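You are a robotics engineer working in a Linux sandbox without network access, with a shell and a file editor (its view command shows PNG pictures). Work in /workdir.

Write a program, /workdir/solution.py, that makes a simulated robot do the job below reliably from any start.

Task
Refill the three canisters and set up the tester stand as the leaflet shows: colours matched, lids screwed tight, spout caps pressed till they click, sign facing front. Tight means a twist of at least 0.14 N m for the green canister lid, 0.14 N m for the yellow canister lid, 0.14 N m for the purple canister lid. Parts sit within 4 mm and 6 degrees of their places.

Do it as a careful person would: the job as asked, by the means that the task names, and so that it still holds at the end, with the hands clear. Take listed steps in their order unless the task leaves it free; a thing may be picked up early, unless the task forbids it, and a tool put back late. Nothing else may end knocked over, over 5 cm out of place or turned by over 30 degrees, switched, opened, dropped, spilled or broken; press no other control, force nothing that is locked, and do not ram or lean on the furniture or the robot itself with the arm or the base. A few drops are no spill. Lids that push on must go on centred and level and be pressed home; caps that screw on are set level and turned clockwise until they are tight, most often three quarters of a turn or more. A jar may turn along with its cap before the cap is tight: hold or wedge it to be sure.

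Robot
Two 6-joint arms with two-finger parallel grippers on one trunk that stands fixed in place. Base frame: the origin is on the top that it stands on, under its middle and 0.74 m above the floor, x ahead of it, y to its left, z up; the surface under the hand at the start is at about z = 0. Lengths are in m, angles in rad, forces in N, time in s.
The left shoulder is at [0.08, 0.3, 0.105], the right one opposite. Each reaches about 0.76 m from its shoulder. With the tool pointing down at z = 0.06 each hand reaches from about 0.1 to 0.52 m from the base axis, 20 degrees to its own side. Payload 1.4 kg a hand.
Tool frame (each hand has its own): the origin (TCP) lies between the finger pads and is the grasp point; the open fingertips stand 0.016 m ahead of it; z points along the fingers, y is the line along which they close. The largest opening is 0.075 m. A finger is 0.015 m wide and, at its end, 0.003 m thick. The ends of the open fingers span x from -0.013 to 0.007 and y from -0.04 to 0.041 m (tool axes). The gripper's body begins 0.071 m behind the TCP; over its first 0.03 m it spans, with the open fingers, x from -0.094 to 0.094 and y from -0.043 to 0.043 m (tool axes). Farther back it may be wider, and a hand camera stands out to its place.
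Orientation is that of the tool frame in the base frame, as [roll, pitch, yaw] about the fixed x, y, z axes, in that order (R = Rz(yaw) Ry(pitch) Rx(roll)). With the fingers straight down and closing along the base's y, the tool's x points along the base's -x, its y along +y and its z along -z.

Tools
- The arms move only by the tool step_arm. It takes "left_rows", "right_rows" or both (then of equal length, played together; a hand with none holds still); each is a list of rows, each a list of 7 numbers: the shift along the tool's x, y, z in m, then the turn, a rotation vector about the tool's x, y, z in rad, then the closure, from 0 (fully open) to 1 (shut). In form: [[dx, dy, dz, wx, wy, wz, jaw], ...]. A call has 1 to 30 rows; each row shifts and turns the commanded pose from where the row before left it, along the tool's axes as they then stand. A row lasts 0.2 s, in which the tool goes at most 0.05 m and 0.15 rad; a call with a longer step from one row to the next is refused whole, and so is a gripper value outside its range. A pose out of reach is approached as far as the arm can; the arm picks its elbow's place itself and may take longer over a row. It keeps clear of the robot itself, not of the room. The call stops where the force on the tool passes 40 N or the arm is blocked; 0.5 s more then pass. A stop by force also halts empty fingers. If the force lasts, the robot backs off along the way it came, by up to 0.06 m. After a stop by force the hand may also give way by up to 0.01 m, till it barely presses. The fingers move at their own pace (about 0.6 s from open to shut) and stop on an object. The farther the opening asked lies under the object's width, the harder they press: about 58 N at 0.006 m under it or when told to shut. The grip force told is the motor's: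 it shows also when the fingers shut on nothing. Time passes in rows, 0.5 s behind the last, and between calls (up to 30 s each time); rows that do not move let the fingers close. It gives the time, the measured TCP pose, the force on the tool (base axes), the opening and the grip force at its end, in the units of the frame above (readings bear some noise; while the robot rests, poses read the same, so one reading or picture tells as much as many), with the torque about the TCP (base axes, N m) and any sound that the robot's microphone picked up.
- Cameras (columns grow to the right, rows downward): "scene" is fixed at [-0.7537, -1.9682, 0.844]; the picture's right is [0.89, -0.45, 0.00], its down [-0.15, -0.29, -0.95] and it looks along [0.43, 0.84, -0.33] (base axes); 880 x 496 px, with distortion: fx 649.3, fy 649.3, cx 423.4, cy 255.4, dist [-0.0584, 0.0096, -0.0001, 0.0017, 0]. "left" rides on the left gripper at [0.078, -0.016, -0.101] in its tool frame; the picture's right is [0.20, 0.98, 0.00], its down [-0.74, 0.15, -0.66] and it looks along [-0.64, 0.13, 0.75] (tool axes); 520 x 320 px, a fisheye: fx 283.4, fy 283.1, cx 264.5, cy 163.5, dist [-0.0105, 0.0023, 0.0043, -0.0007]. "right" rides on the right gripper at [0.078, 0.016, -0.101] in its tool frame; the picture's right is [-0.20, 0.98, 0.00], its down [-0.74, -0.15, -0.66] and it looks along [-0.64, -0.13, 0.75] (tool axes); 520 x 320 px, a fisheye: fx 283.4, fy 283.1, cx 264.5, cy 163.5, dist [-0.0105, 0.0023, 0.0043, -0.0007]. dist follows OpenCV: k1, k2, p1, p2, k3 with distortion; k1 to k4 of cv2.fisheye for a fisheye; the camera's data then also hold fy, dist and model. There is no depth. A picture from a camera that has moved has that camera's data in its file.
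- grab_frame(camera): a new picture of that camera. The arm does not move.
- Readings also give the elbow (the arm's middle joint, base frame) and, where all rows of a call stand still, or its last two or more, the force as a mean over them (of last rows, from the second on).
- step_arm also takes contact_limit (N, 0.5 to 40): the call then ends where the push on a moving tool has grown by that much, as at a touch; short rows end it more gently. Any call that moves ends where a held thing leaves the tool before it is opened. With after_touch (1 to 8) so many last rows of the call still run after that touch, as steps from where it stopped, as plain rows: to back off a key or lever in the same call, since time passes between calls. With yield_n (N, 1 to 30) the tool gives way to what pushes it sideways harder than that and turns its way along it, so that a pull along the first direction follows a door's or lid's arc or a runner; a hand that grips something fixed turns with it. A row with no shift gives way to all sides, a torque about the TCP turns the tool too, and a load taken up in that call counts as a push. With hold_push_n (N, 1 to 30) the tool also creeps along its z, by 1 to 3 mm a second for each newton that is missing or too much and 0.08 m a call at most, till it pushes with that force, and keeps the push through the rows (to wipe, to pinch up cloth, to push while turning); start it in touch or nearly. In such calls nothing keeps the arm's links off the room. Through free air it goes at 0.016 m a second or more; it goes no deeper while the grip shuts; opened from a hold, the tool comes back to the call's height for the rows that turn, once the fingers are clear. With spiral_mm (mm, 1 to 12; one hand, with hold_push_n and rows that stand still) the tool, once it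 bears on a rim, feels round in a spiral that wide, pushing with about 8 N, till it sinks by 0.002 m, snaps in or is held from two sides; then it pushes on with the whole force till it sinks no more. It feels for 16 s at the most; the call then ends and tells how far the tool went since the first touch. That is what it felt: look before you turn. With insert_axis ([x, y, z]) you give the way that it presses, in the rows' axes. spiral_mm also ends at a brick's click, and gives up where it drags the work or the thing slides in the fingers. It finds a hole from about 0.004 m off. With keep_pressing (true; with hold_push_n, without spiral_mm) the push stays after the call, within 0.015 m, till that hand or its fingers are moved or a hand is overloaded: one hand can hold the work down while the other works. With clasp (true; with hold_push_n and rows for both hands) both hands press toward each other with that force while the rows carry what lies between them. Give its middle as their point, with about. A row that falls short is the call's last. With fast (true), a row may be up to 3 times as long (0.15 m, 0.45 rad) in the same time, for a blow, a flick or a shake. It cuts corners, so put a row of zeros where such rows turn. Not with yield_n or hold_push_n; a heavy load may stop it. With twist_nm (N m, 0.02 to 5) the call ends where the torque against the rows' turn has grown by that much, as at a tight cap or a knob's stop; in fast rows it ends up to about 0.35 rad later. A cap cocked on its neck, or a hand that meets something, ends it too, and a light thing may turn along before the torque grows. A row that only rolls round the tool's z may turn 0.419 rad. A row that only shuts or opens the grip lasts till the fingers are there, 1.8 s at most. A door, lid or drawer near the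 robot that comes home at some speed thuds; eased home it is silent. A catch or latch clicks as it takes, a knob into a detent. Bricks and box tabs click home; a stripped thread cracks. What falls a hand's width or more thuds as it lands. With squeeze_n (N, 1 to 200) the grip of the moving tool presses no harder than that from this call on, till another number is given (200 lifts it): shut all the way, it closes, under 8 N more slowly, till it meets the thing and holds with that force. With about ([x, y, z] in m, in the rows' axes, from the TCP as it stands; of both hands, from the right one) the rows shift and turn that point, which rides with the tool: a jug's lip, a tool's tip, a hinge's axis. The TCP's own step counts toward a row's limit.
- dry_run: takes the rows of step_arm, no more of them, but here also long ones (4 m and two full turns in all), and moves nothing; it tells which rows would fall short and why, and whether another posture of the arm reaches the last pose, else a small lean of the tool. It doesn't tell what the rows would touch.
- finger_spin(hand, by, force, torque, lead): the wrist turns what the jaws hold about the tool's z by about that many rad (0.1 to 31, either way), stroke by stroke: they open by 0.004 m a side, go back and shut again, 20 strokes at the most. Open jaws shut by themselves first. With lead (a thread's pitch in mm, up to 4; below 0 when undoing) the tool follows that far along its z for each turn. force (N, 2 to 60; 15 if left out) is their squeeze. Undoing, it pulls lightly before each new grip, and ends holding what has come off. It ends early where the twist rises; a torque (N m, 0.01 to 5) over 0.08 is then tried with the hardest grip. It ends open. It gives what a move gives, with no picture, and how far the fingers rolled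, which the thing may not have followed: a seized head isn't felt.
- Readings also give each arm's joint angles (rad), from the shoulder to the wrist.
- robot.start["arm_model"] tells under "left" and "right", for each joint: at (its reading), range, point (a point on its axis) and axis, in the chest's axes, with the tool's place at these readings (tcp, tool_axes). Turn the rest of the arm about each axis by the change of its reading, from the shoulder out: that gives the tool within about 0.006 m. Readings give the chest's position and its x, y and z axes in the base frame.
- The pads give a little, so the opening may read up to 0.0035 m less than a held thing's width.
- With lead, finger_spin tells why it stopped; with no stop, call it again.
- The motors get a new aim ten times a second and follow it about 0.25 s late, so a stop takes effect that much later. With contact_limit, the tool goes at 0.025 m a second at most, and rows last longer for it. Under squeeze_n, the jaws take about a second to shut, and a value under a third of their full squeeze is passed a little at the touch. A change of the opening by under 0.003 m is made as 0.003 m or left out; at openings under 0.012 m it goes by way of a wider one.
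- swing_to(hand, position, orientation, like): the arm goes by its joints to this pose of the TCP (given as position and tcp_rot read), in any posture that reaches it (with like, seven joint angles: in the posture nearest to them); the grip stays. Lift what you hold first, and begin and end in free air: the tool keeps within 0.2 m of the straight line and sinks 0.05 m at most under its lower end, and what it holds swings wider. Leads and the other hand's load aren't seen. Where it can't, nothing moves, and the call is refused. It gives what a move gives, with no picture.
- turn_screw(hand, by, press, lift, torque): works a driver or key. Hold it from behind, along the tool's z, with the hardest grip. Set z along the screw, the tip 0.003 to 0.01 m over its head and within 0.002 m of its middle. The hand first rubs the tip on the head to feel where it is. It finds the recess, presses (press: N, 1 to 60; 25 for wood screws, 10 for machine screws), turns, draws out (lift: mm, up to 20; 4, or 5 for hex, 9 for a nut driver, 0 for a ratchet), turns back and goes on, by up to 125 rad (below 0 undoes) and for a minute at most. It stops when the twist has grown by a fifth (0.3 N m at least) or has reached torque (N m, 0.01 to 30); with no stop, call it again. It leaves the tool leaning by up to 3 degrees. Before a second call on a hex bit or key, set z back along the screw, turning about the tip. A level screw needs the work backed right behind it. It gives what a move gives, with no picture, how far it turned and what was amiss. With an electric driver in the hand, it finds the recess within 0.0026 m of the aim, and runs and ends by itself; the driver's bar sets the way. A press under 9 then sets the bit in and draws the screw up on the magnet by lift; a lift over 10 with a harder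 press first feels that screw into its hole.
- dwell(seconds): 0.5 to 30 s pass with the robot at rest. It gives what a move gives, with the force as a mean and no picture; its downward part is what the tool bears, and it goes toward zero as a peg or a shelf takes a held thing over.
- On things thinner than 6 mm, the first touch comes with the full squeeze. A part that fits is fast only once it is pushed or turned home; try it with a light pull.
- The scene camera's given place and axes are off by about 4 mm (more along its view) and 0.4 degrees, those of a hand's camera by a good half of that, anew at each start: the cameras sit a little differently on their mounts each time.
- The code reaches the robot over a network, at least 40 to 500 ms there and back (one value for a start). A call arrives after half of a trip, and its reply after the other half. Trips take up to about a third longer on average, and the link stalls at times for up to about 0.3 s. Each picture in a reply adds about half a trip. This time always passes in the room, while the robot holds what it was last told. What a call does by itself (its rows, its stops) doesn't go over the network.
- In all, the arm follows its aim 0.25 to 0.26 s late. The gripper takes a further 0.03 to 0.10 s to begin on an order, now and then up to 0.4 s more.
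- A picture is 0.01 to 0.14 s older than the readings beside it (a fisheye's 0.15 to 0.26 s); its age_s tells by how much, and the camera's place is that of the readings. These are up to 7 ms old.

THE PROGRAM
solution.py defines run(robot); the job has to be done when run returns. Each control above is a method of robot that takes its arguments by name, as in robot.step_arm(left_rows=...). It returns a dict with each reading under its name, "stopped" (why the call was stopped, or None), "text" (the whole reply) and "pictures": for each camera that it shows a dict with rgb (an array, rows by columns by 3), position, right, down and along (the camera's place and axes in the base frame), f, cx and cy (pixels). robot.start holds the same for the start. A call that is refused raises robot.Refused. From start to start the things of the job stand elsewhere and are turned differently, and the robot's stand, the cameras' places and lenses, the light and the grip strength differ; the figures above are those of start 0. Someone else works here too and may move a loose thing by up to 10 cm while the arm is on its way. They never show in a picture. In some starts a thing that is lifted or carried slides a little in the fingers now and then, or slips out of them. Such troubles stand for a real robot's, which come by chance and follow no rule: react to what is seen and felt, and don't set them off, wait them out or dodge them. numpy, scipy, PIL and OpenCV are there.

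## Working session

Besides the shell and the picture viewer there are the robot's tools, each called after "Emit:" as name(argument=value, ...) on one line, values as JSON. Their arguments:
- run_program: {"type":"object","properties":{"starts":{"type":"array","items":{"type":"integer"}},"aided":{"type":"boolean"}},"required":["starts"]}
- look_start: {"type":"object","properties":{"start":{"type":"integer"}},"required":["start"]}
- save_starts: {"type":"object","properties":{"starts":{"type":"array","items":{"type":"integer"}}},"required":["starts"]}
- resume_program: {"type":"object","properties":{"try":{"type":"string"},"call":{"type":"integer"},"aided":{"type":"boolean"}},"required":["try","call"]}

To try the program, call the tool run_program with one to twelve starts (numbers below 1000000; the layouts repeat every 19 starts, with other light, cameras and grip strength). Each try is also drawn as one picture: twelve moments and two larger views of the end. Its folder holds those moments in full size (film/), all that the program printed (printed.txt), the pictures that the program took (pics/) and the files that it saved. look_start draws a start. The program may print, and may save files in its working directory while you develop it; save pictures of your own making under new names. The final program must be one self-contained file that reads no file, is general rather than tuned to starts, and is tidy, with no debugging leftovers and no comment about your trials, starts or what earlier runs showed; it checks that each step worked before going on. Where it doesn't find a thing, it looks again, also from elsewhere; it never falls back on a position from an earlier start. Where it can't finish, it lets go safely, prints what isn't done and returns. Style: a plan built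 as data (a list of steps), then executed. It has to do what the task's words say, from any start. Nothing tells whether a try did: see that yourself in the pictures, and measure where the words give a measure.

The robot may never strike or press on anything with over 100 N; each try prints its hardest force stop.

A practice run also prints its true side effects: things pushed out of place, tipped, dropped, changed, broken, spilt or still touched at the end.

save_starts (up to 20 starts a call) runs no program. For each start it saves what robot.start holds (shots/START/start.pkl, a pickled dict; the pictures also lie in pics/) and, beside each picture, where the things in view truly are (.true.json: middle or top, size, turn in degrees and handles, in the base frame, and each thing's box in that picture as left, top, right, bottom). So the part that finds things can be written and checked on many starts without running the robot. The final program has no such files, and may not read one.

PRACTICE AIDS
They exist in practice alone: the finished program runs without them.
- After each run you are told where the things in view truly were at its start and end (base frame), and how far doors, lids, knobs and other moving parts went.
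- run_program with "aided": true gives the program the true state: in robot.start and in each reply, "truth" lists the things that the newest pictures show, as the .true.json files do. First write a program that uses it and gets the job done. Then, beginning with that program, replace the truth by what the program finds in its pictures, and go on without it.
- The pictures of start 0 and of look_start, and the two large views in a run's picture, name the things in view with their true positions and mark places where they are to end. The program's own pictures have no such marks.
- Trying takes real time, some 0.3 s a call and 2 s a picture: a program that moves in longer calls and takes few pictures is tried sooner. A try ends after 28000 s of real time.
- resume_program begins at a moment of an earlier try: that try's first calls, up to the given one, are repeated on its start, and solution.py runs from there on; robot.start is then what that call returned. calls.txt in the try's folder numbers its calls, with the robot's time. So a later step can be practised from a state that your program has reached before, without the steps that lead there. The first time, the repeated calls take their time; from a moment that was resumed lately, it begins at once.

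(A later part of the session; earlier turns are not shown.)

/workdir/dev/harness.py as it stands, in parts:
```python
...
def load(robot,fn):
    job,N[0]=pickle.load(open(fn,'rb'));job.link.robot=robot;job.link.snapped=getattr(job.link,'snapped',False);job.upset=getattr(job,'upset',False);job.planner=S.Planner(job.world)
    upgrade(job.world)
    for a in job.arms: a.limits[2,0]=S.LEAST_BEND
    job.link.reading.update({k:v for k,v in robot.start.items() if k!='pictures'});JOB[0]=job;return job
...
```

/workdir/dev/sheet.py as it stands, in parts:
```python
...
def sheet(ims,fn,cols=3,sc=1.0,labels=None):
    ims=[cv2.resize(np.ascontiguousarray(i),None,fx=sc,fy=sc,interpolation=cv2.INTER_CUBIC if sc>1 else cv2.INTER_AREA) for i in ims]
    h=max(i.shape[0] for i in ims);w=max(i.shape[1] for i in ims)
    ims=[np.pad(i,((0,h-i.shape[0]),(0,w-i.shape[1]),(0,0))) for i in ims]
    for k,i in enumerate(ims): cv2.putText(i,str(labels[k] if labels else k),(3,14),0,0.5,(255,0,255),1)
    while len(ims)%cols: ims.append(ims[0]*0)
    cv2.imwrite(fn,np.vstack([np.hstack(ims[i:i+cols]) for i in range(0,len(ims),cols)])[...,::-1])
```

Emit:
run_program(starts=[100,101,102,103,104,105,106,107,108,109,110,111])

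```text
start 100: the program ran to its end; ended at 723 s after 543 calls; force stops 0; side effects: none; picture: runs/056_start100/film.png
truly, at the start (base frame, m): green wipes canister middle [0.415, 0.334, 0.05], turned -91.0 degrees; green banded wipes roll middle [0.168, -0.121, 0.051], turned -60.0 degrees; yellow wipes canister middle [0.414, 0.424, 0.05], turned -52.0 degrees; yellow banded wipes roll middle [0.426, 0.036, 0.051], turned 80.0 degrees; purple wipes canister middle [0.452, 0.18, 0.05], turned -180.0 degrees; purple banded wipes roll middle [0.401, -0.269, 0.051], turned 162.0 degrees; tester sign middle [0.167, 0.059, 0.028], turned -100.0 degrees; green canister lid middle [0.305, 0.476, 0.012], turned -97.0 degrees; green spout cap middle [0.376, -0.166, 0.007], turned -164.0 degrees; yellow canister lid middle [0.207, 0.222, 0.012], turned -72.0 degrees; yellow spout cap middle [0.296, -0.166, 0.007], turned -12.0 degrees; purple canister lid middle [0.325, 0.333, 0.012], turned -84.0 degrees; purple spout cap middle [0.332, -0.317, 0.007], turned -108.0 degrees; black end cap middle [0.315, -0.525, 0.009], turned -98.0 degrees; tester stand leaflet middle [0.589, -0.08, 0.133], turned -91.0 degrees; slotted block middle [0.167, 0.059, 0.008], turned -100.0 degrees
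truly, at the end (base frame, m): green wipes canister middle [0.335, 0.125, 0.056], turned 21.0 degrees; yellow wipes canister middle [0.336, 0.03, 0.056], turned 79.0 degrees; purple wipes canister middle [0.337, -0.065, 0.056], turned -41.0 degrees; tester sign middle [0.27, 0.03, 0.029], turned -90.0 degrees; green canister lid middle [0.335, 0.125, 0.104], turned -167.0 degrees; green spout cap middle [0.335, 0.125, 0.117], turned 117.0 degrees; yellow canister lid middle [0.336, 0.03, 0.104], turned -143.0 degrees; yellow spout cap middle [0.336, 0.03, 0.117], turned 9.0 degrees; purple canister lid middle [0.337, -0.065, 0.104], turned 12.0 degrees; purple spout cap middle [0.337, -0.065, 0.117], turned -62.0 degrees; black end cap middle [0.315, -0.525, 0.009], turned -98.0 degrees

start 101: the program ran to its end; ended at 760 s after 574 calls; force stops 0; side effects: none; picture: runs/056_start101/film.png
truly, at the start (base frame, m): green wipes canister middle [0.531, 0.343, 0.05], turned -74.0 degrees; green banded wipes roll middle [0.5, -0.331, 0.051], turned 117.0 degrees; yellow wipes canister middle [0.408, 0.517, 0.05], turned 124.0 degrees; yellow banded wipes roll middle [0.344, -0.207, 0.051], turned 96.0 degrees; purple wipes canister middle [0.399, 0.294, 0.05], turned 7.0 degrees; purple banded wipes roll middle [0.145, 0.005, 0.051], turned -149.0 degrees; tester sign middle [0.184, 0.157, 0.028], turned -74.0 degrees; green canister lid middle [0.196, 0.453, 0.012], turned -121.0 degrees; green spout cap middle [0.215, -0.107, 0.007], turned 130.0 degrees; yellow canister lid middle [0.285, 0.288, 0.012], turned -96.0 degrees; yellow spout cap middle [0.352, -0.135, 0.007], turned -176.0 degrees; purple canister lid middle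 [0.306, 0.412, 0.012], turned -100.0 degrees; purple spout cap middle [0.319, -0.308, 0.007], turned -120.0 degrees; black end cap middle [0.315, -0.475, 0.009], turned -98.0 degrees; slotted block middle [0.184, 0.157, 0.008], turned -74.0 degrees; blue label back middle [0.355, -0.575, 0.009], turned -86.0 degrees
truly, at the end (base frame, m): green wipes canister middle [0.335, 0.176, 0.056], turned 50.0 degrees; yellow wipes canister middle [0.337, 0.08, 0.056], turned -173.0 degrees; purple wipes canister middle [0.337, -0.015, 0.056], turned 176.0 degrees; tester sign middle [0.27, 0.08, 0.029], turned -90.0 degrees; green canister lid middle [0.335, 0.176, 0.104], turned -57.0 degrees; green spout cap middle [0.335, 0.176, 0.117], turned -51.0 degrees; yellow canister lid middle [0.337, 0.08, 0.104], turned 12.0 degrees; yellow spout cap middle [0.337, 0.08, 0.117], turned -161.0 degrees; purple canister lid middle [0.337, -0.015, 0.104], turned -53.0 degrees; purple spout cap middle [0.337, -0.015, 0.117], turned -166.0 degrees; black end cap middle [0.315, -0.475, 0.009], turned -98.0 degrees; slotted block middle [0.183, 0.156, 0.008], turned -76.0 degrees
Mishap: the green lid is not where it was

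start 102: the program ran to its end; ended at 907 s after 518 calls; force stops 0; side effects: none; picture: runs/056_start102/film.png
truly, at the start (base frame, m): green wipes canister middle [0.41, 0.639, 0.05], turned -96.0 degrees; green banded wipes roll middle [0.096, 0.089, 0.051], turned -128.0 degrees; yellow wipes canister middle [0.404, 0.751, 0.05], turned -71.0 degrees; yellow banded wipes roll middle [0.224, 0.005, 0.051], turned 129.0 degrees; purple wipes canister middle [0.377, 0.539, 0.05], turned -89.0 degrees; purple banded wipes roll middle [0.183, 0.202, 0.051], turned 102.0 degrees; tester sign middle [0.2, 0.429, 0.028], turned -89.0 degrees; green canister lid middle [0.27, 0.738, 0.012], turned -104.0 degrees; green spout cap middle [0.293, 0.141, 0.007], turned -116.0 degrees; yellow canister lid middle [0.285, 0.526, 0.012], turned -83.0 degrees; yellow spout cap middle [0.382, 0.125, 0.007], turned -40.0 degrees; purple canister lid middle [0.259, 0.628, 0.012], turned -158.0 degrees; purple spout cap middle [0.173, -0.137, 0.007], turned 13.0 degrees; blue label back middle [0.355, -0.325, 0.009], turned -86.0 degrees; pink label back middle [0.44, -0.325, 0.009], turned -96.0 degrees; black end cap middle [0.315, -0.225, 0.009], turned -98.0 degrees
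truly, at the end (base frame, m): green wipes canister middle [0.336, 0.424, 0.056], turned 10.0 degrees; yellow wipes canister middle [0.335, 0.329, 0.056], turned 21.0 degrees; purple wipes canister middle [0.335, 0.235, 0.056], turned 61.0 degrees; tester sign middle [0.27, 0.33, 0.029], turned -90.0 degrees; green canister lid middle [0.336, 0.424, 0.104], turned 123.0 degrees; green spout cap middle [0.336, 0.424, 0.117], turned 48.0 degrees; yellow canister lid middle [0.335, 0.329, 0.104], turned -143.0 degrees; yellow spout cap middle [0.335, 0.329, 0.117], turned 34.0 degrees; purple canister lid middle [0.335, 0.235, 0.104], turned -172.0 degrees; purple spout cap middle [0.335, 0.235, 0.117], turned 71.0 degrees; blue label back middle [0.355, -0.325, 0.009], turned -86.0 degrees; orange label back middle [0.27, -0.325, 0.009], turned -87.0 degrees; black end cap middle [0.315, -0.225, 0.009], turned -98.0 degrees; pink label back middle [0.44, -0.325, 0.009], turned -96.0 degrees; slotted block middle [0.196, 0.429, 0.008], turned -89.0 degrees; tester stand leaflet middle [0.597, 0.406, 0.133], turned -95.0 degrees

start 103: the program ran to its end; ended at 755 s after 569 calls; force stops 0; side effects: none; picture: runs/056_start103/film.png
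truly, at the start (base frame, m): green wipes canister middle [0.488, 0.295, 0.05], turned -89.0 degrees; green banded wipes roll middle [0.468, -0.355, 0.051], turned -46.0 degrees; yellow wipes canister middle [0.485, 0.416, 0.05], turned 148.0 degrees; yellow banded wipes roll middle [0.373, -0.414, 0.051], turned 120.0 degrees; purple wipes canister middle [0.371, 0.273, 0.05], turned -13.0 degrees; purple banded wipes roll middle [0.284, -0.442, 0.051], turned -86.0 degrees; tester sign middle [0.182, 0.106, 0.028], turned -52.0 degrees; green canister lid middle [0.278, 0.418, 0.012], turned -84.0 degrees; green spout cap middle [0.23, -0.116, 0.007], turned 105.0 degrees; yellow canister lid middle [0.171, 0.235, 0.012], turned -121.0 degrees; yellow spout cap middle [0.132, -0.16, 0.007], turned 72.0 degrees; purple canister lid middle [0.262, 0.29, 0.012], turned -93.0 degrees; purple spout cap middle [0.393, -0.283, 0.007], turned -103.0 degrees; black end cap middle [0.315, -0.525, 0.009], turned -98.0 degrees; slotted block middle [0.182, 0.106, 0.008], turned -52.0 degrees; tester stand leaflet middle [0.585, -0.027, 0.133], turned -102.0 degrees
truly, at the end (base frame, m): green wipes canister middle [0.336, 0.126, 0.056], turned 12.0 degrees; yellow wipes canister middle [0.336, 0.03, 0.056], turned 42.0 degrees; purple wipes canister middle [0.336, -0.064, 0.056], turned 76.0 degrees; tester sign middle [0.27, 0.031, 0.029], turned -90.0 degrees; green canister lid middle [0.336, 0.126, 0.104], turned -98.0 degrees; green spout cap middle [0.336, 0.126, 0.117], turned 134.0 degrees; yellow canister lid middle [0.336, 0.03, 0.104], turned 44.0 degrees; yellow spout cap middle [0.336, 0.03, 0.117], turned 176.0 degrees; black end cap middle [0.315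, -0.525, 0.009], turned -98.0 degrees

start 104: the program ran to its end; ended at 768 s after 576 calls; force stops 0; side effects: none; picture: runs/056_start104/film.png
truly, at the start (base frame, m): green wipes canister middle [0.383, 0.354, 0.05], turned -72.0 degrees; green banded wipes roll middle [0.422, -0.21, 0.051], turned 92.0 degrees; yellow wipes canister middle [0.409, 0.438, 0.05], turned -94.0 degrees; yellow banded wipes roll middle [0.435, -0.122, 0.051], turned 45.0 degrees; purple wipes canister middle [0.432, 0.267, 0.05], turned 106.0 degrees; purple banded wipes roll middle [0.2, -0.113, 0.051], turned -146.0 degrees; tester sign middle [0.172, 0.062, 0.028], turned -101.0 degrees; green canister lid middle [0.314, 0.466, 0.012], turned 31.0 degrees; green spout cap middle [0.352, -0.17, 0.007], turned -63.0 degrees; yellow canister lid middle [0.287, 0.241, 0.012], turned -103.0 degrees; yellow spout cap middle [0.236, -0.189, 0.007], turned 13.0 degrees; purple canister lid middle [0.161, 0.266, 0.012], turned -77.0 degrees; purple spout cap middle [0.2, -0.385, 0.007], turned -174.0 degrees; black end cap middle [0.315, -0.525, 0.009], turned -98.0 degrees; tester stand leaflet middle [0.6, 0.047, 0.133], turned -90.0 degrees; slotted block middle [0.172, 0.062, 0.008], turned -101.0 degrees
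truly, at the end (base frame, m): green wipes canister middle [0.336, 0.124, 0.056], turned 37.0 degrees; yellow wipes canister middle [0.336, 0.031, 0.056], turned 118.0 degrees; purple wipes canister middle [0.335, -0.065, 0.056], turned -160.0 degrees; tester sign middle [0.27, 0.03, 0.029], turned -90.0 degrees; green canister lid middle [0.336, 0.125, 0.104], turned -29.0 degrees; green spout cap middle [0.336, 0.125, 0.117], turned 147.0 degrees; yellow canister lid middle [0.336, 0.031, 0.104], turned 37.0 degrees; yellow spout cap middle [0.336, 0.031, 0.117], turned 29.0 degrees; purple canister lid middle [0.335, -0.065, 0.104], turned 2.0 degrees; purple spout cap middle [0.335, -0.065, 0.117], turned 171.0 degrees; black end cap middle [0.315, -0.525, 0.009], turned -98.0 degrees

start 105: the program ran to its end; ended at 926 s after 526 calls; force stops 0; side effects: none; picture: runs/056_start105/film.png
truly, at the start (base frame, m): green wipes canister middle [0.398, 0.127, 0.05], turned -106.0 degrees; green banded wipes roll middle [0.394, -0.399, 0.051], turned 179.0 degrees; yellow wipes canister middle [0.499, 0.116, 0.05], turned -38.0 degrees; yellow banded wipes roll middle [0.45, -0.071, 0.051], turned -100.0 degrees; purple wipes canister middle [0.453, 0.026, 0.05], turned 2.0 degrees; purple banded wipes roll middle [0.12, -0.473, 0.051], turned -148.0 degrees; tester sign middle [0.18, -0.1, 0.028], turned -93.0 degrees; green canister lid middle [0.153, 0.118, 0.012], turned -120.0 degrees; green spout cap middle [0.227, -0.354, 0.007], turned -56.0 degrees; yellow canister lid middle [0.36, 0.035, 0.012], turned -108.0 degrees; yellow spout cap middle [0.318, -0.45, 0.007], turned 135.0 degrees; purple canister lid middle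 [0.298, 0.159, 0.012], turned -68.0 degrees; purple spout cap middle [0.402, -0.555, 0.007], turned -152.0 degrees; tester stand leaflet middle [0.625, -0.153, 0.133], turned -88.0 degrees; slotted block middle [0.18, -0.1, 0.008], turned -93.0 degrees
truly, at the end (base frame, m): green wipes canister middle [0.336, -0.074, 0.056], turned 15.0 degrees; green banded wipes roll middle [0.336, -0.076, 0.061], turned 16.0 degrees; yellow wipes canister middle [0.335, -0.169, 0.056], turned 69.0 degrees; yellow banded wipes roll middle [0.336, -0.17, 0.061], turned 68.0 degrees; purple wipes canister middle [0.336, -0.265, 0.056], turned 121.0 degrees; purple banded wipes roll middle [0.335, -0.266, 0.061], turned 76.0 degrees; tester sign middle [0.27, -0.17, 0.029], turned -90.0 degrees; green canister lid middle [0.336, -0.074, 0.104], turned -148.0 degrees; green spout cap middle [0.336, -0.074, 0.117], turned -71.0 degrees; yellow canister lid middle [0.335, -0.169, 0.104], turned 150.0 degrees; yellow spout cap middle [0.335, -0.169, 0.117], turned -105.0 degrees; purple canister lid middle [0.336, -0.265, 0.104], turned 66.0 degrees; purple spout cap middle [0.336, -0.265, 0.117], turned -34.0 degrees

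start 106: the program ran to its end; ended at 905 s after 537 calls; force stops 0; side effects: none; picture: runs/056_start106/film.png
truly, at the start (base frame, m): green wipes canister middle [0.386, 0.323, 0.05], turned -83.0 degrees; green banded wipes roll middle [0.156, -0.168, 0.051], turned -38.0 degrees; yellow wipes canister middle [0.483, 0.381, 0.05], turned 178.0 degrees; yellow banded wipes roll middle [0.436, 0.065, 0.051], turned -158.0 degrees; purple wipes canister middle [0.447, 0.195, 0.05], turned -18.0 degrees; purple banded wipes roll middle [0.443, -0.192, 0.051], turned 142.0 degrees; tester sign middle [0.187, 0.106, 0.028], turned -87.0 degrees; green canister lid middle [0.203, 0.41, 0.012], turned 0.0 degrees; green spout cap middle [0.342, -0.201, 0.007], turned -65.0 degrees; yellow canister lid middle [0.273, 0.244, 0.012], turned -78.0 degrees; yellow spout cap middle [0.21, -0.279, 0.007], turned 48.0 degrees; purple canister lid middle [0.292, 0.338, 0.012], turned -72.0 degrees; purple spout cap middle [0.323, -0.333, 0.007], turned -117.0 degrees; black end cap middle [0.315, -0.525, 0.009], turned -98.0 degrees; slotted block middle [0.187, 0.106, 0.008], turned -87.0 degrees; tester stand leaflet middle [0.614, 0.068, 0.133], turned -89.0 degrees
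truly, at the end (base frame, m): green wipes canister middle [0.336, 0.126, 0.056], turned 72.0 degrees; yellow wipes canister middle [0.337, 0.03, 0.056], turned -77.0 degrees; purple wipes canister middle [0.336, -0.065, 0.056], turned 116.0 degrees; tester sign middle [0.271, 0.03, 0.029], turned -90.0 degrees; green canister lid middle [0.336, 0.126, 0.104], turned 94.0 degrees; green spout cap middle [0.336, 0.126, 0.117], turned 161.0 degrees; yellow canister lid middle [0.337, 0.03, 0.104], turned -62.0 degrees; yellow spout cap middle [0.337, 0.03, 0.117], turned 124.0 degrees; purple canister lid middle [0.336, -0.065, 0.104], turned 26.0 degrees; purple spout cap middle [0.336, -0.065, 0.117], turned -71.0 degrees; black end cap middle [0.315, -0.525, 0.009], turned -98.0 degrees

start 107: the program ran to its end; ended at 756 s after 552 calls; force stops 0; side effects: none; picture: runs/056_start107/film.png
truly, at the start (base frame, m): green wipes canister middle [0.514, 0.208, 0.05], turned -106.0 degrees; green banded wipes roll middle [0.426, -0.232, 0.051], turned -23.0 degrees; yellow wipes canister middle [0.482, 0.325, 0.05], turned -16.0 degrees; yellow banded wipes roll middle [0.504, -0.48, 0.051], turned -25.0 degrees; purple wipes canister middle [0.423, 0.177, 0.05], turned 20.0 degrees; purple banded wipes roll middle [0.09, -0.101, 0.051], turned 166.0 degrees; tester sign middle [0.19, -0.12, 0.028], turned -119.0 degrees; green canister lid middle [0.181, 0.33, 0.012], turned -179.0 degrees; green spout cap middle [0.318, -0.249, 0.007], turned -148.0 degrees; yellow canister lid middle [0.182, 0.134, 0.012], turned -55.0 degrees; yellow spout cap middle [0.183, -0.221, 0.007], turned 90.0 degrees; purple canister lid middle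 [0.321, 0.151, 0.012], turned -129.0 degrees; purple spout cap middle [0.128, -0.498, 0.007], turned -91.0 degrees; tester stand leaflet middle [0.571, -0.131, 0.133], turned -90.0 degrees; slotted block middle [0.19, -0.12, 0.008], turned -119.0 degrees; black end cap middle [0.315, -0.625, 0.009], turned -98.0 degrees
truly, at the end (base frame, m): green wipes canister middle [0.336, 0.026, 0.056], turned 1.0 degrees; yellow wipes canister middle [0.335, -0.07, 0.056], turned 76.0 degrees; purple wipes canister middle [0.335, -0.165, 0.056], turned 115.0 degrees; tester sign middle [0.271, -0.069, 0.029], turned -90.0 degrees; green canister lid middle [0.336, 0.026, 0.104], turned -134.0 degrees; green spout cap middle [0.336, 0.026, 0.117], turned 106.0 degrees; yellow canister lid middle [0.335, -0.07, 0.104], turned -38.0 degrees; yellow spout cap middle [0.335, -0.07, 0.117], turned -122.0 degrees; purple canister lid middle [0.335, -0.165, 0.104], turned 37.0 degrees; purple spout cap middle [0.335, -0.165, 0.117], turned 43.0 degrees; tester stand leaflet middle [0.571, -0.131, 0.133], turned -90.0 degrees; slotted block middle [0.187, -0.118, 0.008], turned -120.0 degrees
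Mishap: the green roll is not where it was

start 108: the program ran to its end; ended at 815 s after 555 calls; force stops 0; side effects: none; picture: runs/056_start108/film.png
truly, at the start (base frame, m): green wipes canister middle [0.462, 0.223, 0.05], turned -102.0 degrees; green banded wipes roll middle [0.438, -0.188, 0.051], turned 77.0 degrees; yellow wipes canister middle [0.523, 0.312, 0.05], turned -48.0 degrees; yellow banded wipes roll middle [0.444, -0.027, 0.051], turned 95.0 degrees; purple wipes canister middle [0.415, 0.126, 0.05], turned -91.0 degrees; purple banded wipes roll middle [0.163, -0.202, 0.051], turned -144.0 degrees; tester sign middle [0.163, -0.07, 0.028], turned -99.0 degrees; green canister lid middle [0.164, 0.283, 0.012], turned -77.0 degrees; green spout cap middle [0.265, -0.27, 0.007], turned -13.0 degrees; yellow canister lid middle [0.328, 0.153, 0.012], turned -8.0 degrees; yellow spout cap middle [0.395, -0.419, 0.007], turned 69.0 degrees; purple canister lid middle [0.183, 0.12, 0.012], turned -82.0 degrees; purple spout cap middle [0.249, -0.437, 0.007], turned 50.0 degrees; tester stand leaflet middle [0.606, -0.142, 0.133], turned -94.0 degrees; slotted block middle [0.163, -0.07, 0.008], turned -99.0 degrees; black end cap middle [0.315, -0.625, 0.009], turned -98.0 degrees
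truly, at the end (base frame, m): green wipes canister middle [0.336, 0.026, 0.056], turned 123.0 degrees; yellow wipes canister middle [0.337, -0.07, 0.056], turned 49.0 degrees; yellow banded wipes roll middle [0.337, -0.071, 0.061], turned -89.0 degrees; purple wipes canister middle [0.335, -0.166, 0.056], turned -1.0 degrees; tester sign middle [0.27, -0.07, 0.029], turned -90.0 degrees; green canister lid middle [0.336, 0.026, 0.104], turned 150.0 degrees; green spout cap middle [0.336, 0.026, 0.117], turned 63.0 degrees; yellow canister lid middle [0.337, -0.07, 0.104], turned 176.0 degrees; yellow spout cap middle [0.337, -0.07, 0.117], turned 24.0 degrees; purple canister lid middle [0.335, -0.166, 0.104], turned -53.0 degrees; purple spout cap middle [0.335, -0.166, 0.117], turned 32.0 degrees

start 109: the program ran to its end; ended at 845 s after 577 calls; force stops 0; side effects: none; picture: runs/056_start109/film.png
truly, at the start (base frame, m): green wipes canister middle [0.371, 0.333, 0.05], turned -87.0 degrees; green banded wipes roll middle [0.161, -0.31, 0.051], turned -163.0 degrees; yellow wipes canister middle [0.425, 0.418, 0.05], turned 154.0 degrees; yellow banded wipes roll middle [0.345, -0.289, 0.051], turned 80.0 degrees; purple wipes canister middle [0.42, 0.247, 0.05], turned -3.0 degrees; purple banded wipes roll middle [0.512, -0.256, 0.051], turned 73.0 degrees; tester sign middle [0.195, 0.106, 0.028], turned -91.0 degrees; green canister lid middle [0.246, 0.424, 0.012], turned -58.0 degrees; green spout cap middle [0.213, -0.119, 0.007], turned -92.0 degrees; yellow canister lid middle [0.268, 0.246, 0.012], turned -70.0 degrees; yellow spout cap middle [0.197, -0.238, 0.007], turned -9.0 degrees; purple canister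 lid middle [0.285, 0.335, 0.012], turned -90.0 degrees; purple spout cap middle [0.32, -0.38, 0.007], turned -5.0 degrees; tester stand leaflet middle [0.587, 0.115, 0.133], turned -84.0 degrees; black end cap middle [0.315, -0.525, 0.009], turned -98.0 degrees; slotted block middle [0.195, 0.106, 0.008], turned -91.0 degrees
truly, at the end (base frame, m): green wipes canister middle [0.336, 0.124, 0.056], turned -41.0 degrees; yellow wipes canister middle [0.337, 0.031, 0.056], turned -84.0 degrees; purple wipes canister middle [0.335, -0.064, 0.056], turned 134.0 degrees; tester sign middle [0.27, 0.03, 0.029], turned -90.0 degrees; green canister lid middle [0.336, 0.124, 0.104], turned -42.0 degrees; green spout cap middle [0.336, 0.124, 0.117], turned 103.0 degrees; yellow canister lid middle [0.337, 0.031, 0.104], turned -55.0 degrees; yellow spout cap middle [0.337, 0.031, 0.117], turned 154.0 degrees; purple canister lid middle [0.335, -0.064, 0.104], turned 102.0 degrees; purple spout cap middle [0.335, -0.064, 0.117], turned -49.0 degrees; black end cap middle [0.315, -0.525, 0.009], turned -98.0 degrees
Mishap: the purple lid is not where it was

start 110: the program ran to its end; ended at 845 s after 601 calls; force stops 0; side effects: none; picture: runs/056_start110/film.png
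truly, at the start (base frame, m): green wipes canister middle [0.511, 0.215, 0.05], turned -74.0 degrees; green banded wipes roll middle [0.159, -0.283, 0.051], turned -88.0 degrees; yellow wipes canister middle [0.509, 0.359, 0.05], turned -47.0 degrees; yellow banded wipes roll middle [0.471, -0.383, 0.051], turned -91.0 degrees; purple wipes canister middle [0.37, 0.203, 0.05], turned -25.0 degrees; purple banded wipes roll middle [0.192, -0.151, 0.051], turned 58.0 degrees; tester sign middle [0.171, 0.002, 0.028], turned -86.0 degrees; green canister lid middle [0.328, 0.426, 0.012], turned -64.0 degrees; green spout cap middle [0.241, -0.236, 0.007], turned -57.0 degrees; yellow canister lid middle [0.275, 0.196, 0.012], turned -83.0 degrees; yellow spout cap middle [0.387, -0.2, 0.007], turned 145.0 degrees; purple canister lid middle [0.399, 0.294, 0.012], turned -83.0 degrees; purple spout cap middle [0.374, -0.41, 0.007], turned -95.0 degrees; black end cap middle [0.315, -0.575, 0.009], turned -98.0 degrees; orange label back middle [0.27, -0.675, 0.009], turned -87.0 degrees; blue label back middle [0.355, -0.675, 0.009], turned -86.0 degrees
truly, at the end (base frame, m): green wipes canister middle [0.336, 0.075, 0.056], turned 62.0 degrees; yellow wipes canister middle [0.336, -0.02, 0.056], turned 75.0 degrees; purple wipes canister middle [0.335, -0.115, 0.056], turned 67.0 degrees; tester sign middle [0.271, -0.02, 0.029], turned -90.0 degrees; green canister lid middle [0.336, 0.075, 0.104], turned 11.0 degrees; green spout cap middle [0.336, 0.075, 0.117], turned -122.0 degrees; yellow canister lid middle [0.336, -0.02, 0.104], turned -35.0 degrees; purple canister lid middle [0.335, -0.115, 0.104], turned -4.0 degrees; purple spout cap middle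 [0.335, -0.115, 0.117], turned 26.0 degrees; tester stand leaflet middle [0.554, -0.079, 0.133], turned -99.0 degrees

start 111: the program ran to its end; ended at 816 s after 595 calls; force stops 0; side effects: none; picture: runs/056_start111/film.png
truly, at the start (base frame, m): green wipes canister middle [0.475, 0.359, 0.05], turned -87.0 degrees; green banded wipes roll middle [0.165, -0.062, 0.051], turned -18.0 degrees; yellow wipes canister middle [0.41, 0.502, 0.05], turned -30.0 degrees; yellow banded wipes roll middle [0.114, 0.032, 0.051], turned -176.0 degrees; purple wipes canister middle [0.378, 0.325, 0.05], turned -22.0 degrees; purple banded wipes roll middle [0.313, -0.384, 0.051], turned 125.0 degrees; tester sign middle [0.19, 0.068, 0.028], turned -82.0 degrees; green canister lid middle [0.216, 0.469, 0.012], turned -96.0 degrees; green spout cap middle [0.36, -0.124, 0.007], turned -9.0 degrees; yellow canister lid middle [0.292, 0.302, 0.012], turned -102.0 degrees; yellow spout cap middle [0.235, -0.222, 0.007], turned -5.0 degrees; purple canister lid middle [0.173, 0.279, 0.012], turned -91.0 degrees; purple spout cap middle [0.359, -0.184, 0.007], turned -62.0 degrees; black end cap middle [0.315, -0.475, 0.009], turned -98.0 degrees; tester stand leaflet middle [0.571, 0.05, 0.133], turned -95.0 degrees; pink label back middle [0.44, -0.575, 0.009], turned -96.0 degrees
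truly, at the end (base frame, m): green wipes canister middle [0.336, 0.175, 0.056], turned 5.0 degrees; yellow wipes canister middle [0.336, 0.08, 0.056], turned 48.0 degrees; purple wipes canister middle [0.335, -0.015, 0.056], turned 119.0 degrees; tester sign middle [0.27, 0.08, 0.029], turned -90.0 degrees; green canister lid middle [0.336, 0.175, 0.104], turned 162.0 degrees; green spout cap middle [0.336, 0.175, 0.117], turned -96.0 degrees; yellow canister lid middle [0.336, 0.08, 0.104], turned -85.0 degrees; yellow spout cap middle [0.336, 0.08, 0.117], turned -113.0 degrees; purple canister lid middle [0.335, -0.015, 0.104], turned 171.0 degrees; purple spout cap middle [0.335, -0.015, 0.117], turned -31.0 degrees; black end cap middle [0.315, -0.475, 0.009], turned -98.0 degrees
Mishap: the yellow roll is not where it was
Mishap: the green cap is not where it was
```

```bash
cd /workdir; cmp solution.py dev/sol.py && echo same; ls runs/056_start103 runs/056_start103/film; ls runs/056_start103/pics | tail -8; for r in runs/056_*; do echo "$r: $(cat $r/printed.txt | tr '\n' '|')"; done; head -5 runs/056_start103/calls.txt | cut -c1-300; tail -4 runs/056_start103/calls.txt | cut -c1-300; cat dev/sheet.py
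```

```text
same
runs/056_start103:
calls.txt
film
film.png
pics
printed.txt
solution.py

runs/056_start103/film:
00_0s.png
01_27s.png
02_72s.png
03_98s.png
04_137s.png
05_181s.png
06_256s.png
07_317s.png
08_438s.png
09_545s.png
10_708s.png
11_755s.png
603_left.json
603_left.png
606_left.json
606_left.png
615_left.json
615_left.png
618_left.json
618_left.png
runs/056_start100: 
runs/056_start101: Mishap: the green lid is not where it was|
runs/056_start102: 
runs/056_start103: 
runs/056_start104: 
runs/056_start105: 
runs/056_start106: 
runs/056_start107: Mishap: the green roll is not where it was|
runs/056_start108: 
runs/056_start109: Mishap: the purple lid is not where it was|
runs/056_start110: 
runs/056_start111: Mishap: the yellow roll is not where it was|Mishap: the green cap is not where it was|
1 1.4 s step_arm
2 2.8 s step_arm
3 5.2 s step_arm
4 9.2 s step_arm
5 9.3 s grab_frame
566 749.1 s step_arm
567 749.9 s step_arm
568 749.9 s grab_frame
569 755.3 s step_arm
import sys,pickle,cv2,numpy as np
def sheet(ims,fn,cols=3,sc=1.0,labels=None):
    ims=[cv2.resize(np.ascontiguousarray(i),None,fx=sc,fy=sc,interpolation=cv2.INTER_CUBIC if sc>1 else cv2.INTER_AREA) for i in ims]
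    h=max(i.shape[0] for i in ims);w=max(i.shape[1] for i in ims)
    ims=[np.pad(i,((0,h-i.shape[0]),(0,w-i.shape[1]),(0,0))) for i in ims]
    for k,i in enumerate(ims): cv2.putText(i,str(labels[k] if labels else k),(3,14),0,0.5,(255,0,255),1)
    while len(ims)%cols: ims.append(ims[0]*0)
    cv2.imwrite(fn,np.vstack([np.hstack(ims[i:i+cols]) for i in range(0,len(ims),cols)])[...,::-1])
```

View /workdir/runs/056_start103/film.png

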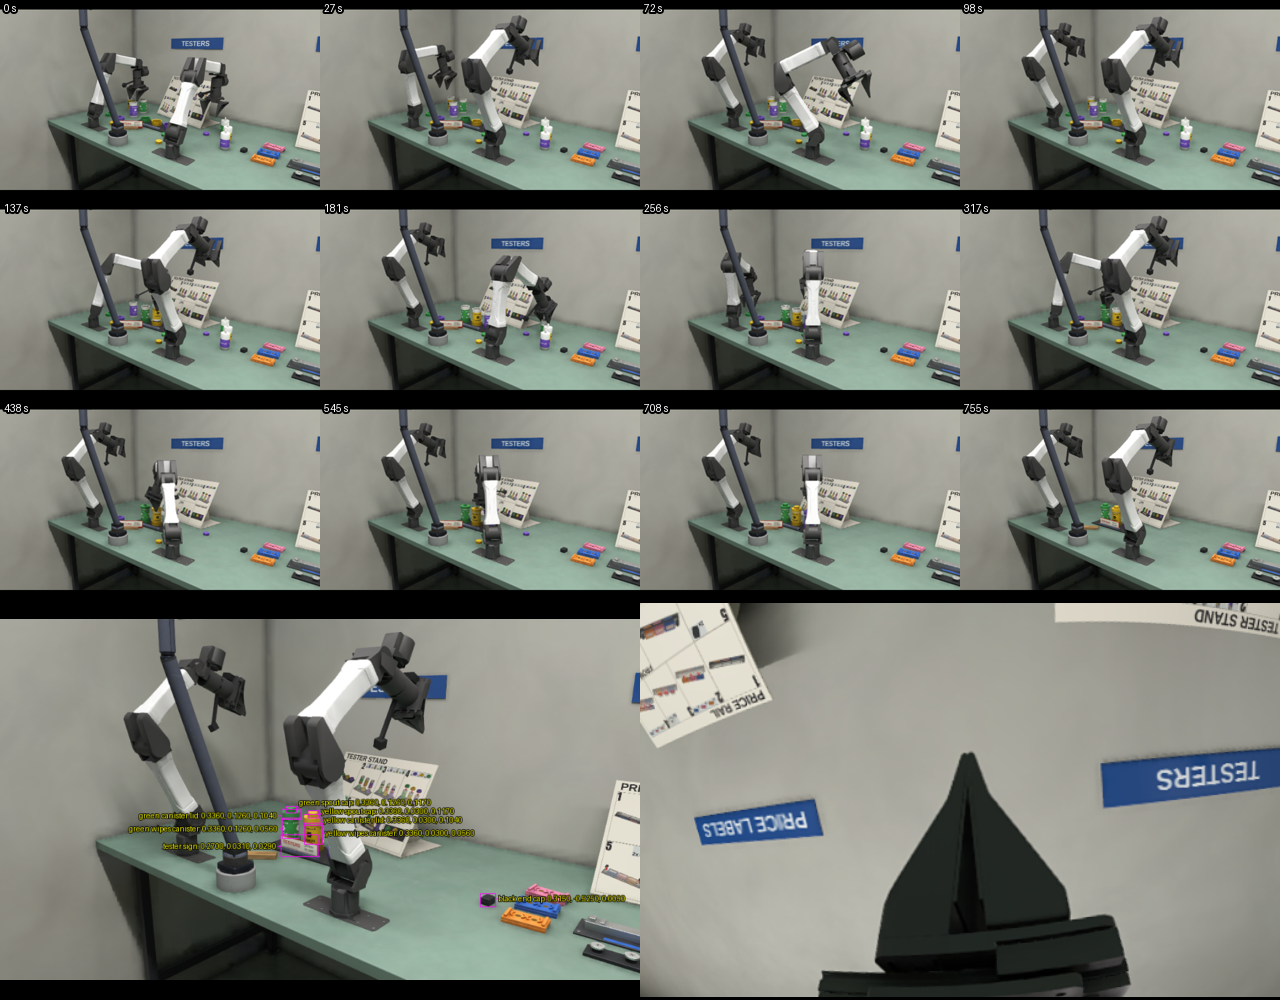

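```bash
cd /workdir/dev; cat > lastpics.py <<'EOF'
import sys,glob,cv2
from sheet import sheet
ims=[];lab=[]
for d in sorted(glob.glob(f'/workdir/runs/{sys.argv[1]}*')):
    f=sorted(glob.glob(d+'/pics/*_left.png')+glob.glob(d+'/pics/*_right.png'),key=lambda p:int(p.split('/')[-1].split('_')[0]))[-1]
    ims.append(cv2.imread(f)[...,::-1]);lab.append(d.split('_')[-1]+' '+f.split('/')[-1])
sheet(ims,'../pics/last.png',3,1,lab)
EOF
python3 lastpics.py 056; for s in 103 110; do ls ../runs/056_start$s/pics/*.png | sed 's/.*\///' | sort -n | tail -45 | tr '\n' ' '; echo; done
```

```text
420_right.png 424_right.png 428_right.png 442_right.png 446_right.png 460_right.png 463_right.png 478_right.png 481_right.png 484_left.png 487_left.png 491_left.png 493_left.png 496_left.png 500_left.png 503_left.png 505_left.png 508_left.png 515_right.png 519_right.png 524_right.png 526_right.png 529_right.png 533_right.png 535_right.png 538_right.png 541_left.png 544_left.png 553_right.png 556_right.png 559_right.png 561_right.png 564_right.png 567_right.png 570_right.png 572_right.png 575_right.png 584_left.png 587_left.png 592_left.png 595_left.png 603_left.png 606_left.png 615_left.png 618_left.png 
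460_right.png 463_right.png 466_right.png 479_right.png 483_right.png 497_right.png 500_right.png 515_right.png 519_right.png 522_right.png 525_right.png 529_right.png 531_right.png 534_right.png 537_right.png 539_right.png 542_right.png 545_left.png 547_left.png 557_right.png 560_right.png 563_right.png 565_right.png 568_right.png 572_right.png 575_right.png 577_right.png 580_right.png 588_right.png 592_right.png 596_right.png 598_right.png 601_right.png 604_right.png 607_right.png 610_right.png 613_right.png 621_right.png 624_right.png 627_right.png 630_right.png 637_right.png 640_right.png 648_right.png 651_right.png 
```

View /workdir/pics/last.png

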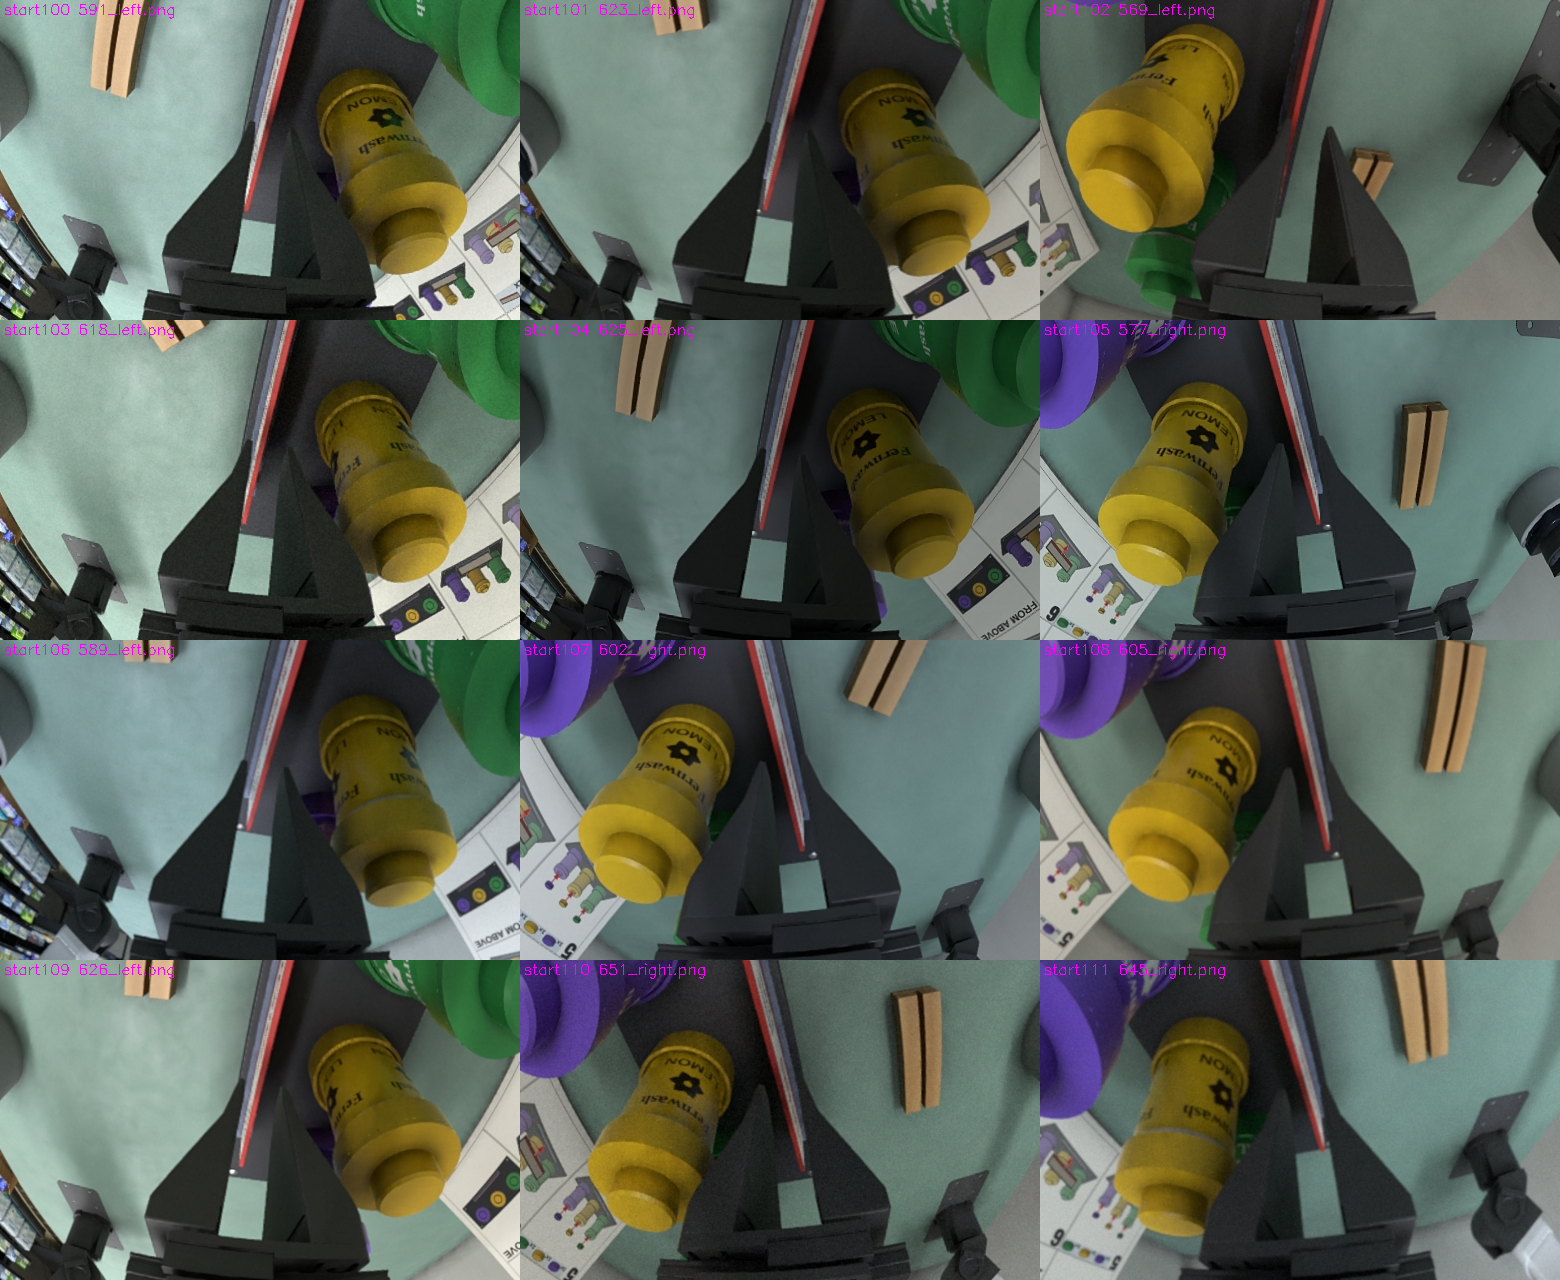

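```bash
cd /workdir/dev; cat > rollpics.py <<'EOF'
import sys,glob,cv2,json,numpy as np
from sheet import sheet
SY={1:-.17,2:-.17,10:-.17,0:-.07,3:-.07,12:-.07,13:-.07,17:-.07,15:-.02,6:.08,16:.08,18:.13,7:.33}
def tcp(j,side):
    s=1 if side=='left' else -1
    M=np.array([[.2*s,.98,0],[-.74,.15*s,-.66],[-.64,.13*s,.75]]).T
    C=np.array([j['right'],j['down'],j['along']]).T
    return np.array(j['position'])-C@np.linalg.inv(M)@[.078,-.016*s,-.101]
ims=[];lab=[]
for d in sorted(glob.glob(f'/workdir/runs/{sys.argv[1]}*')):
    n=int(d.split('start')[-1]);sy=SY.get(n%19,.03)
    fs=sorted(glob.glob(d+'/pics/*_left.png')+glob.glob(d+'/pics/*_right.png'),key=lambda p:int(p.split('/')[-1].split('_')[0]))
    P=[tcp(json.load(open(f[:-3]+'json')),f.split('_')[-1][:-4]) for f in fs]
    for c,y in zip('GYP',(.095,0,-.095)):
        k=[i for i,p in enumerate(P) if np.hypot(p[0]-.336,p[1]-sy-y)<.045 and .168<p[2]<.23 and i>30]
        f=fs[k[0]] if k else fs[0]
        ims.append(cv2.imread(f)[20:290,110:430,::-1]);lab.append(f'{n}{c} '+f.split('/')[-1][:3])
sheet(ims,'../pics/rolls.png',6,.85,lab)
EOF
python3 rollpics.py 056; python3 -c "
import cv2
from sheet import sheet
n=['463_right','478_right','481_right','567_right','572_right','575_right']
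sheet([cv2.imread(f'/workdir/runs/056_start103/pics/{k}.png')[...,::-1] for k in n],'../pics/a.png',3,1,n)"
```

```text
(no output)
```

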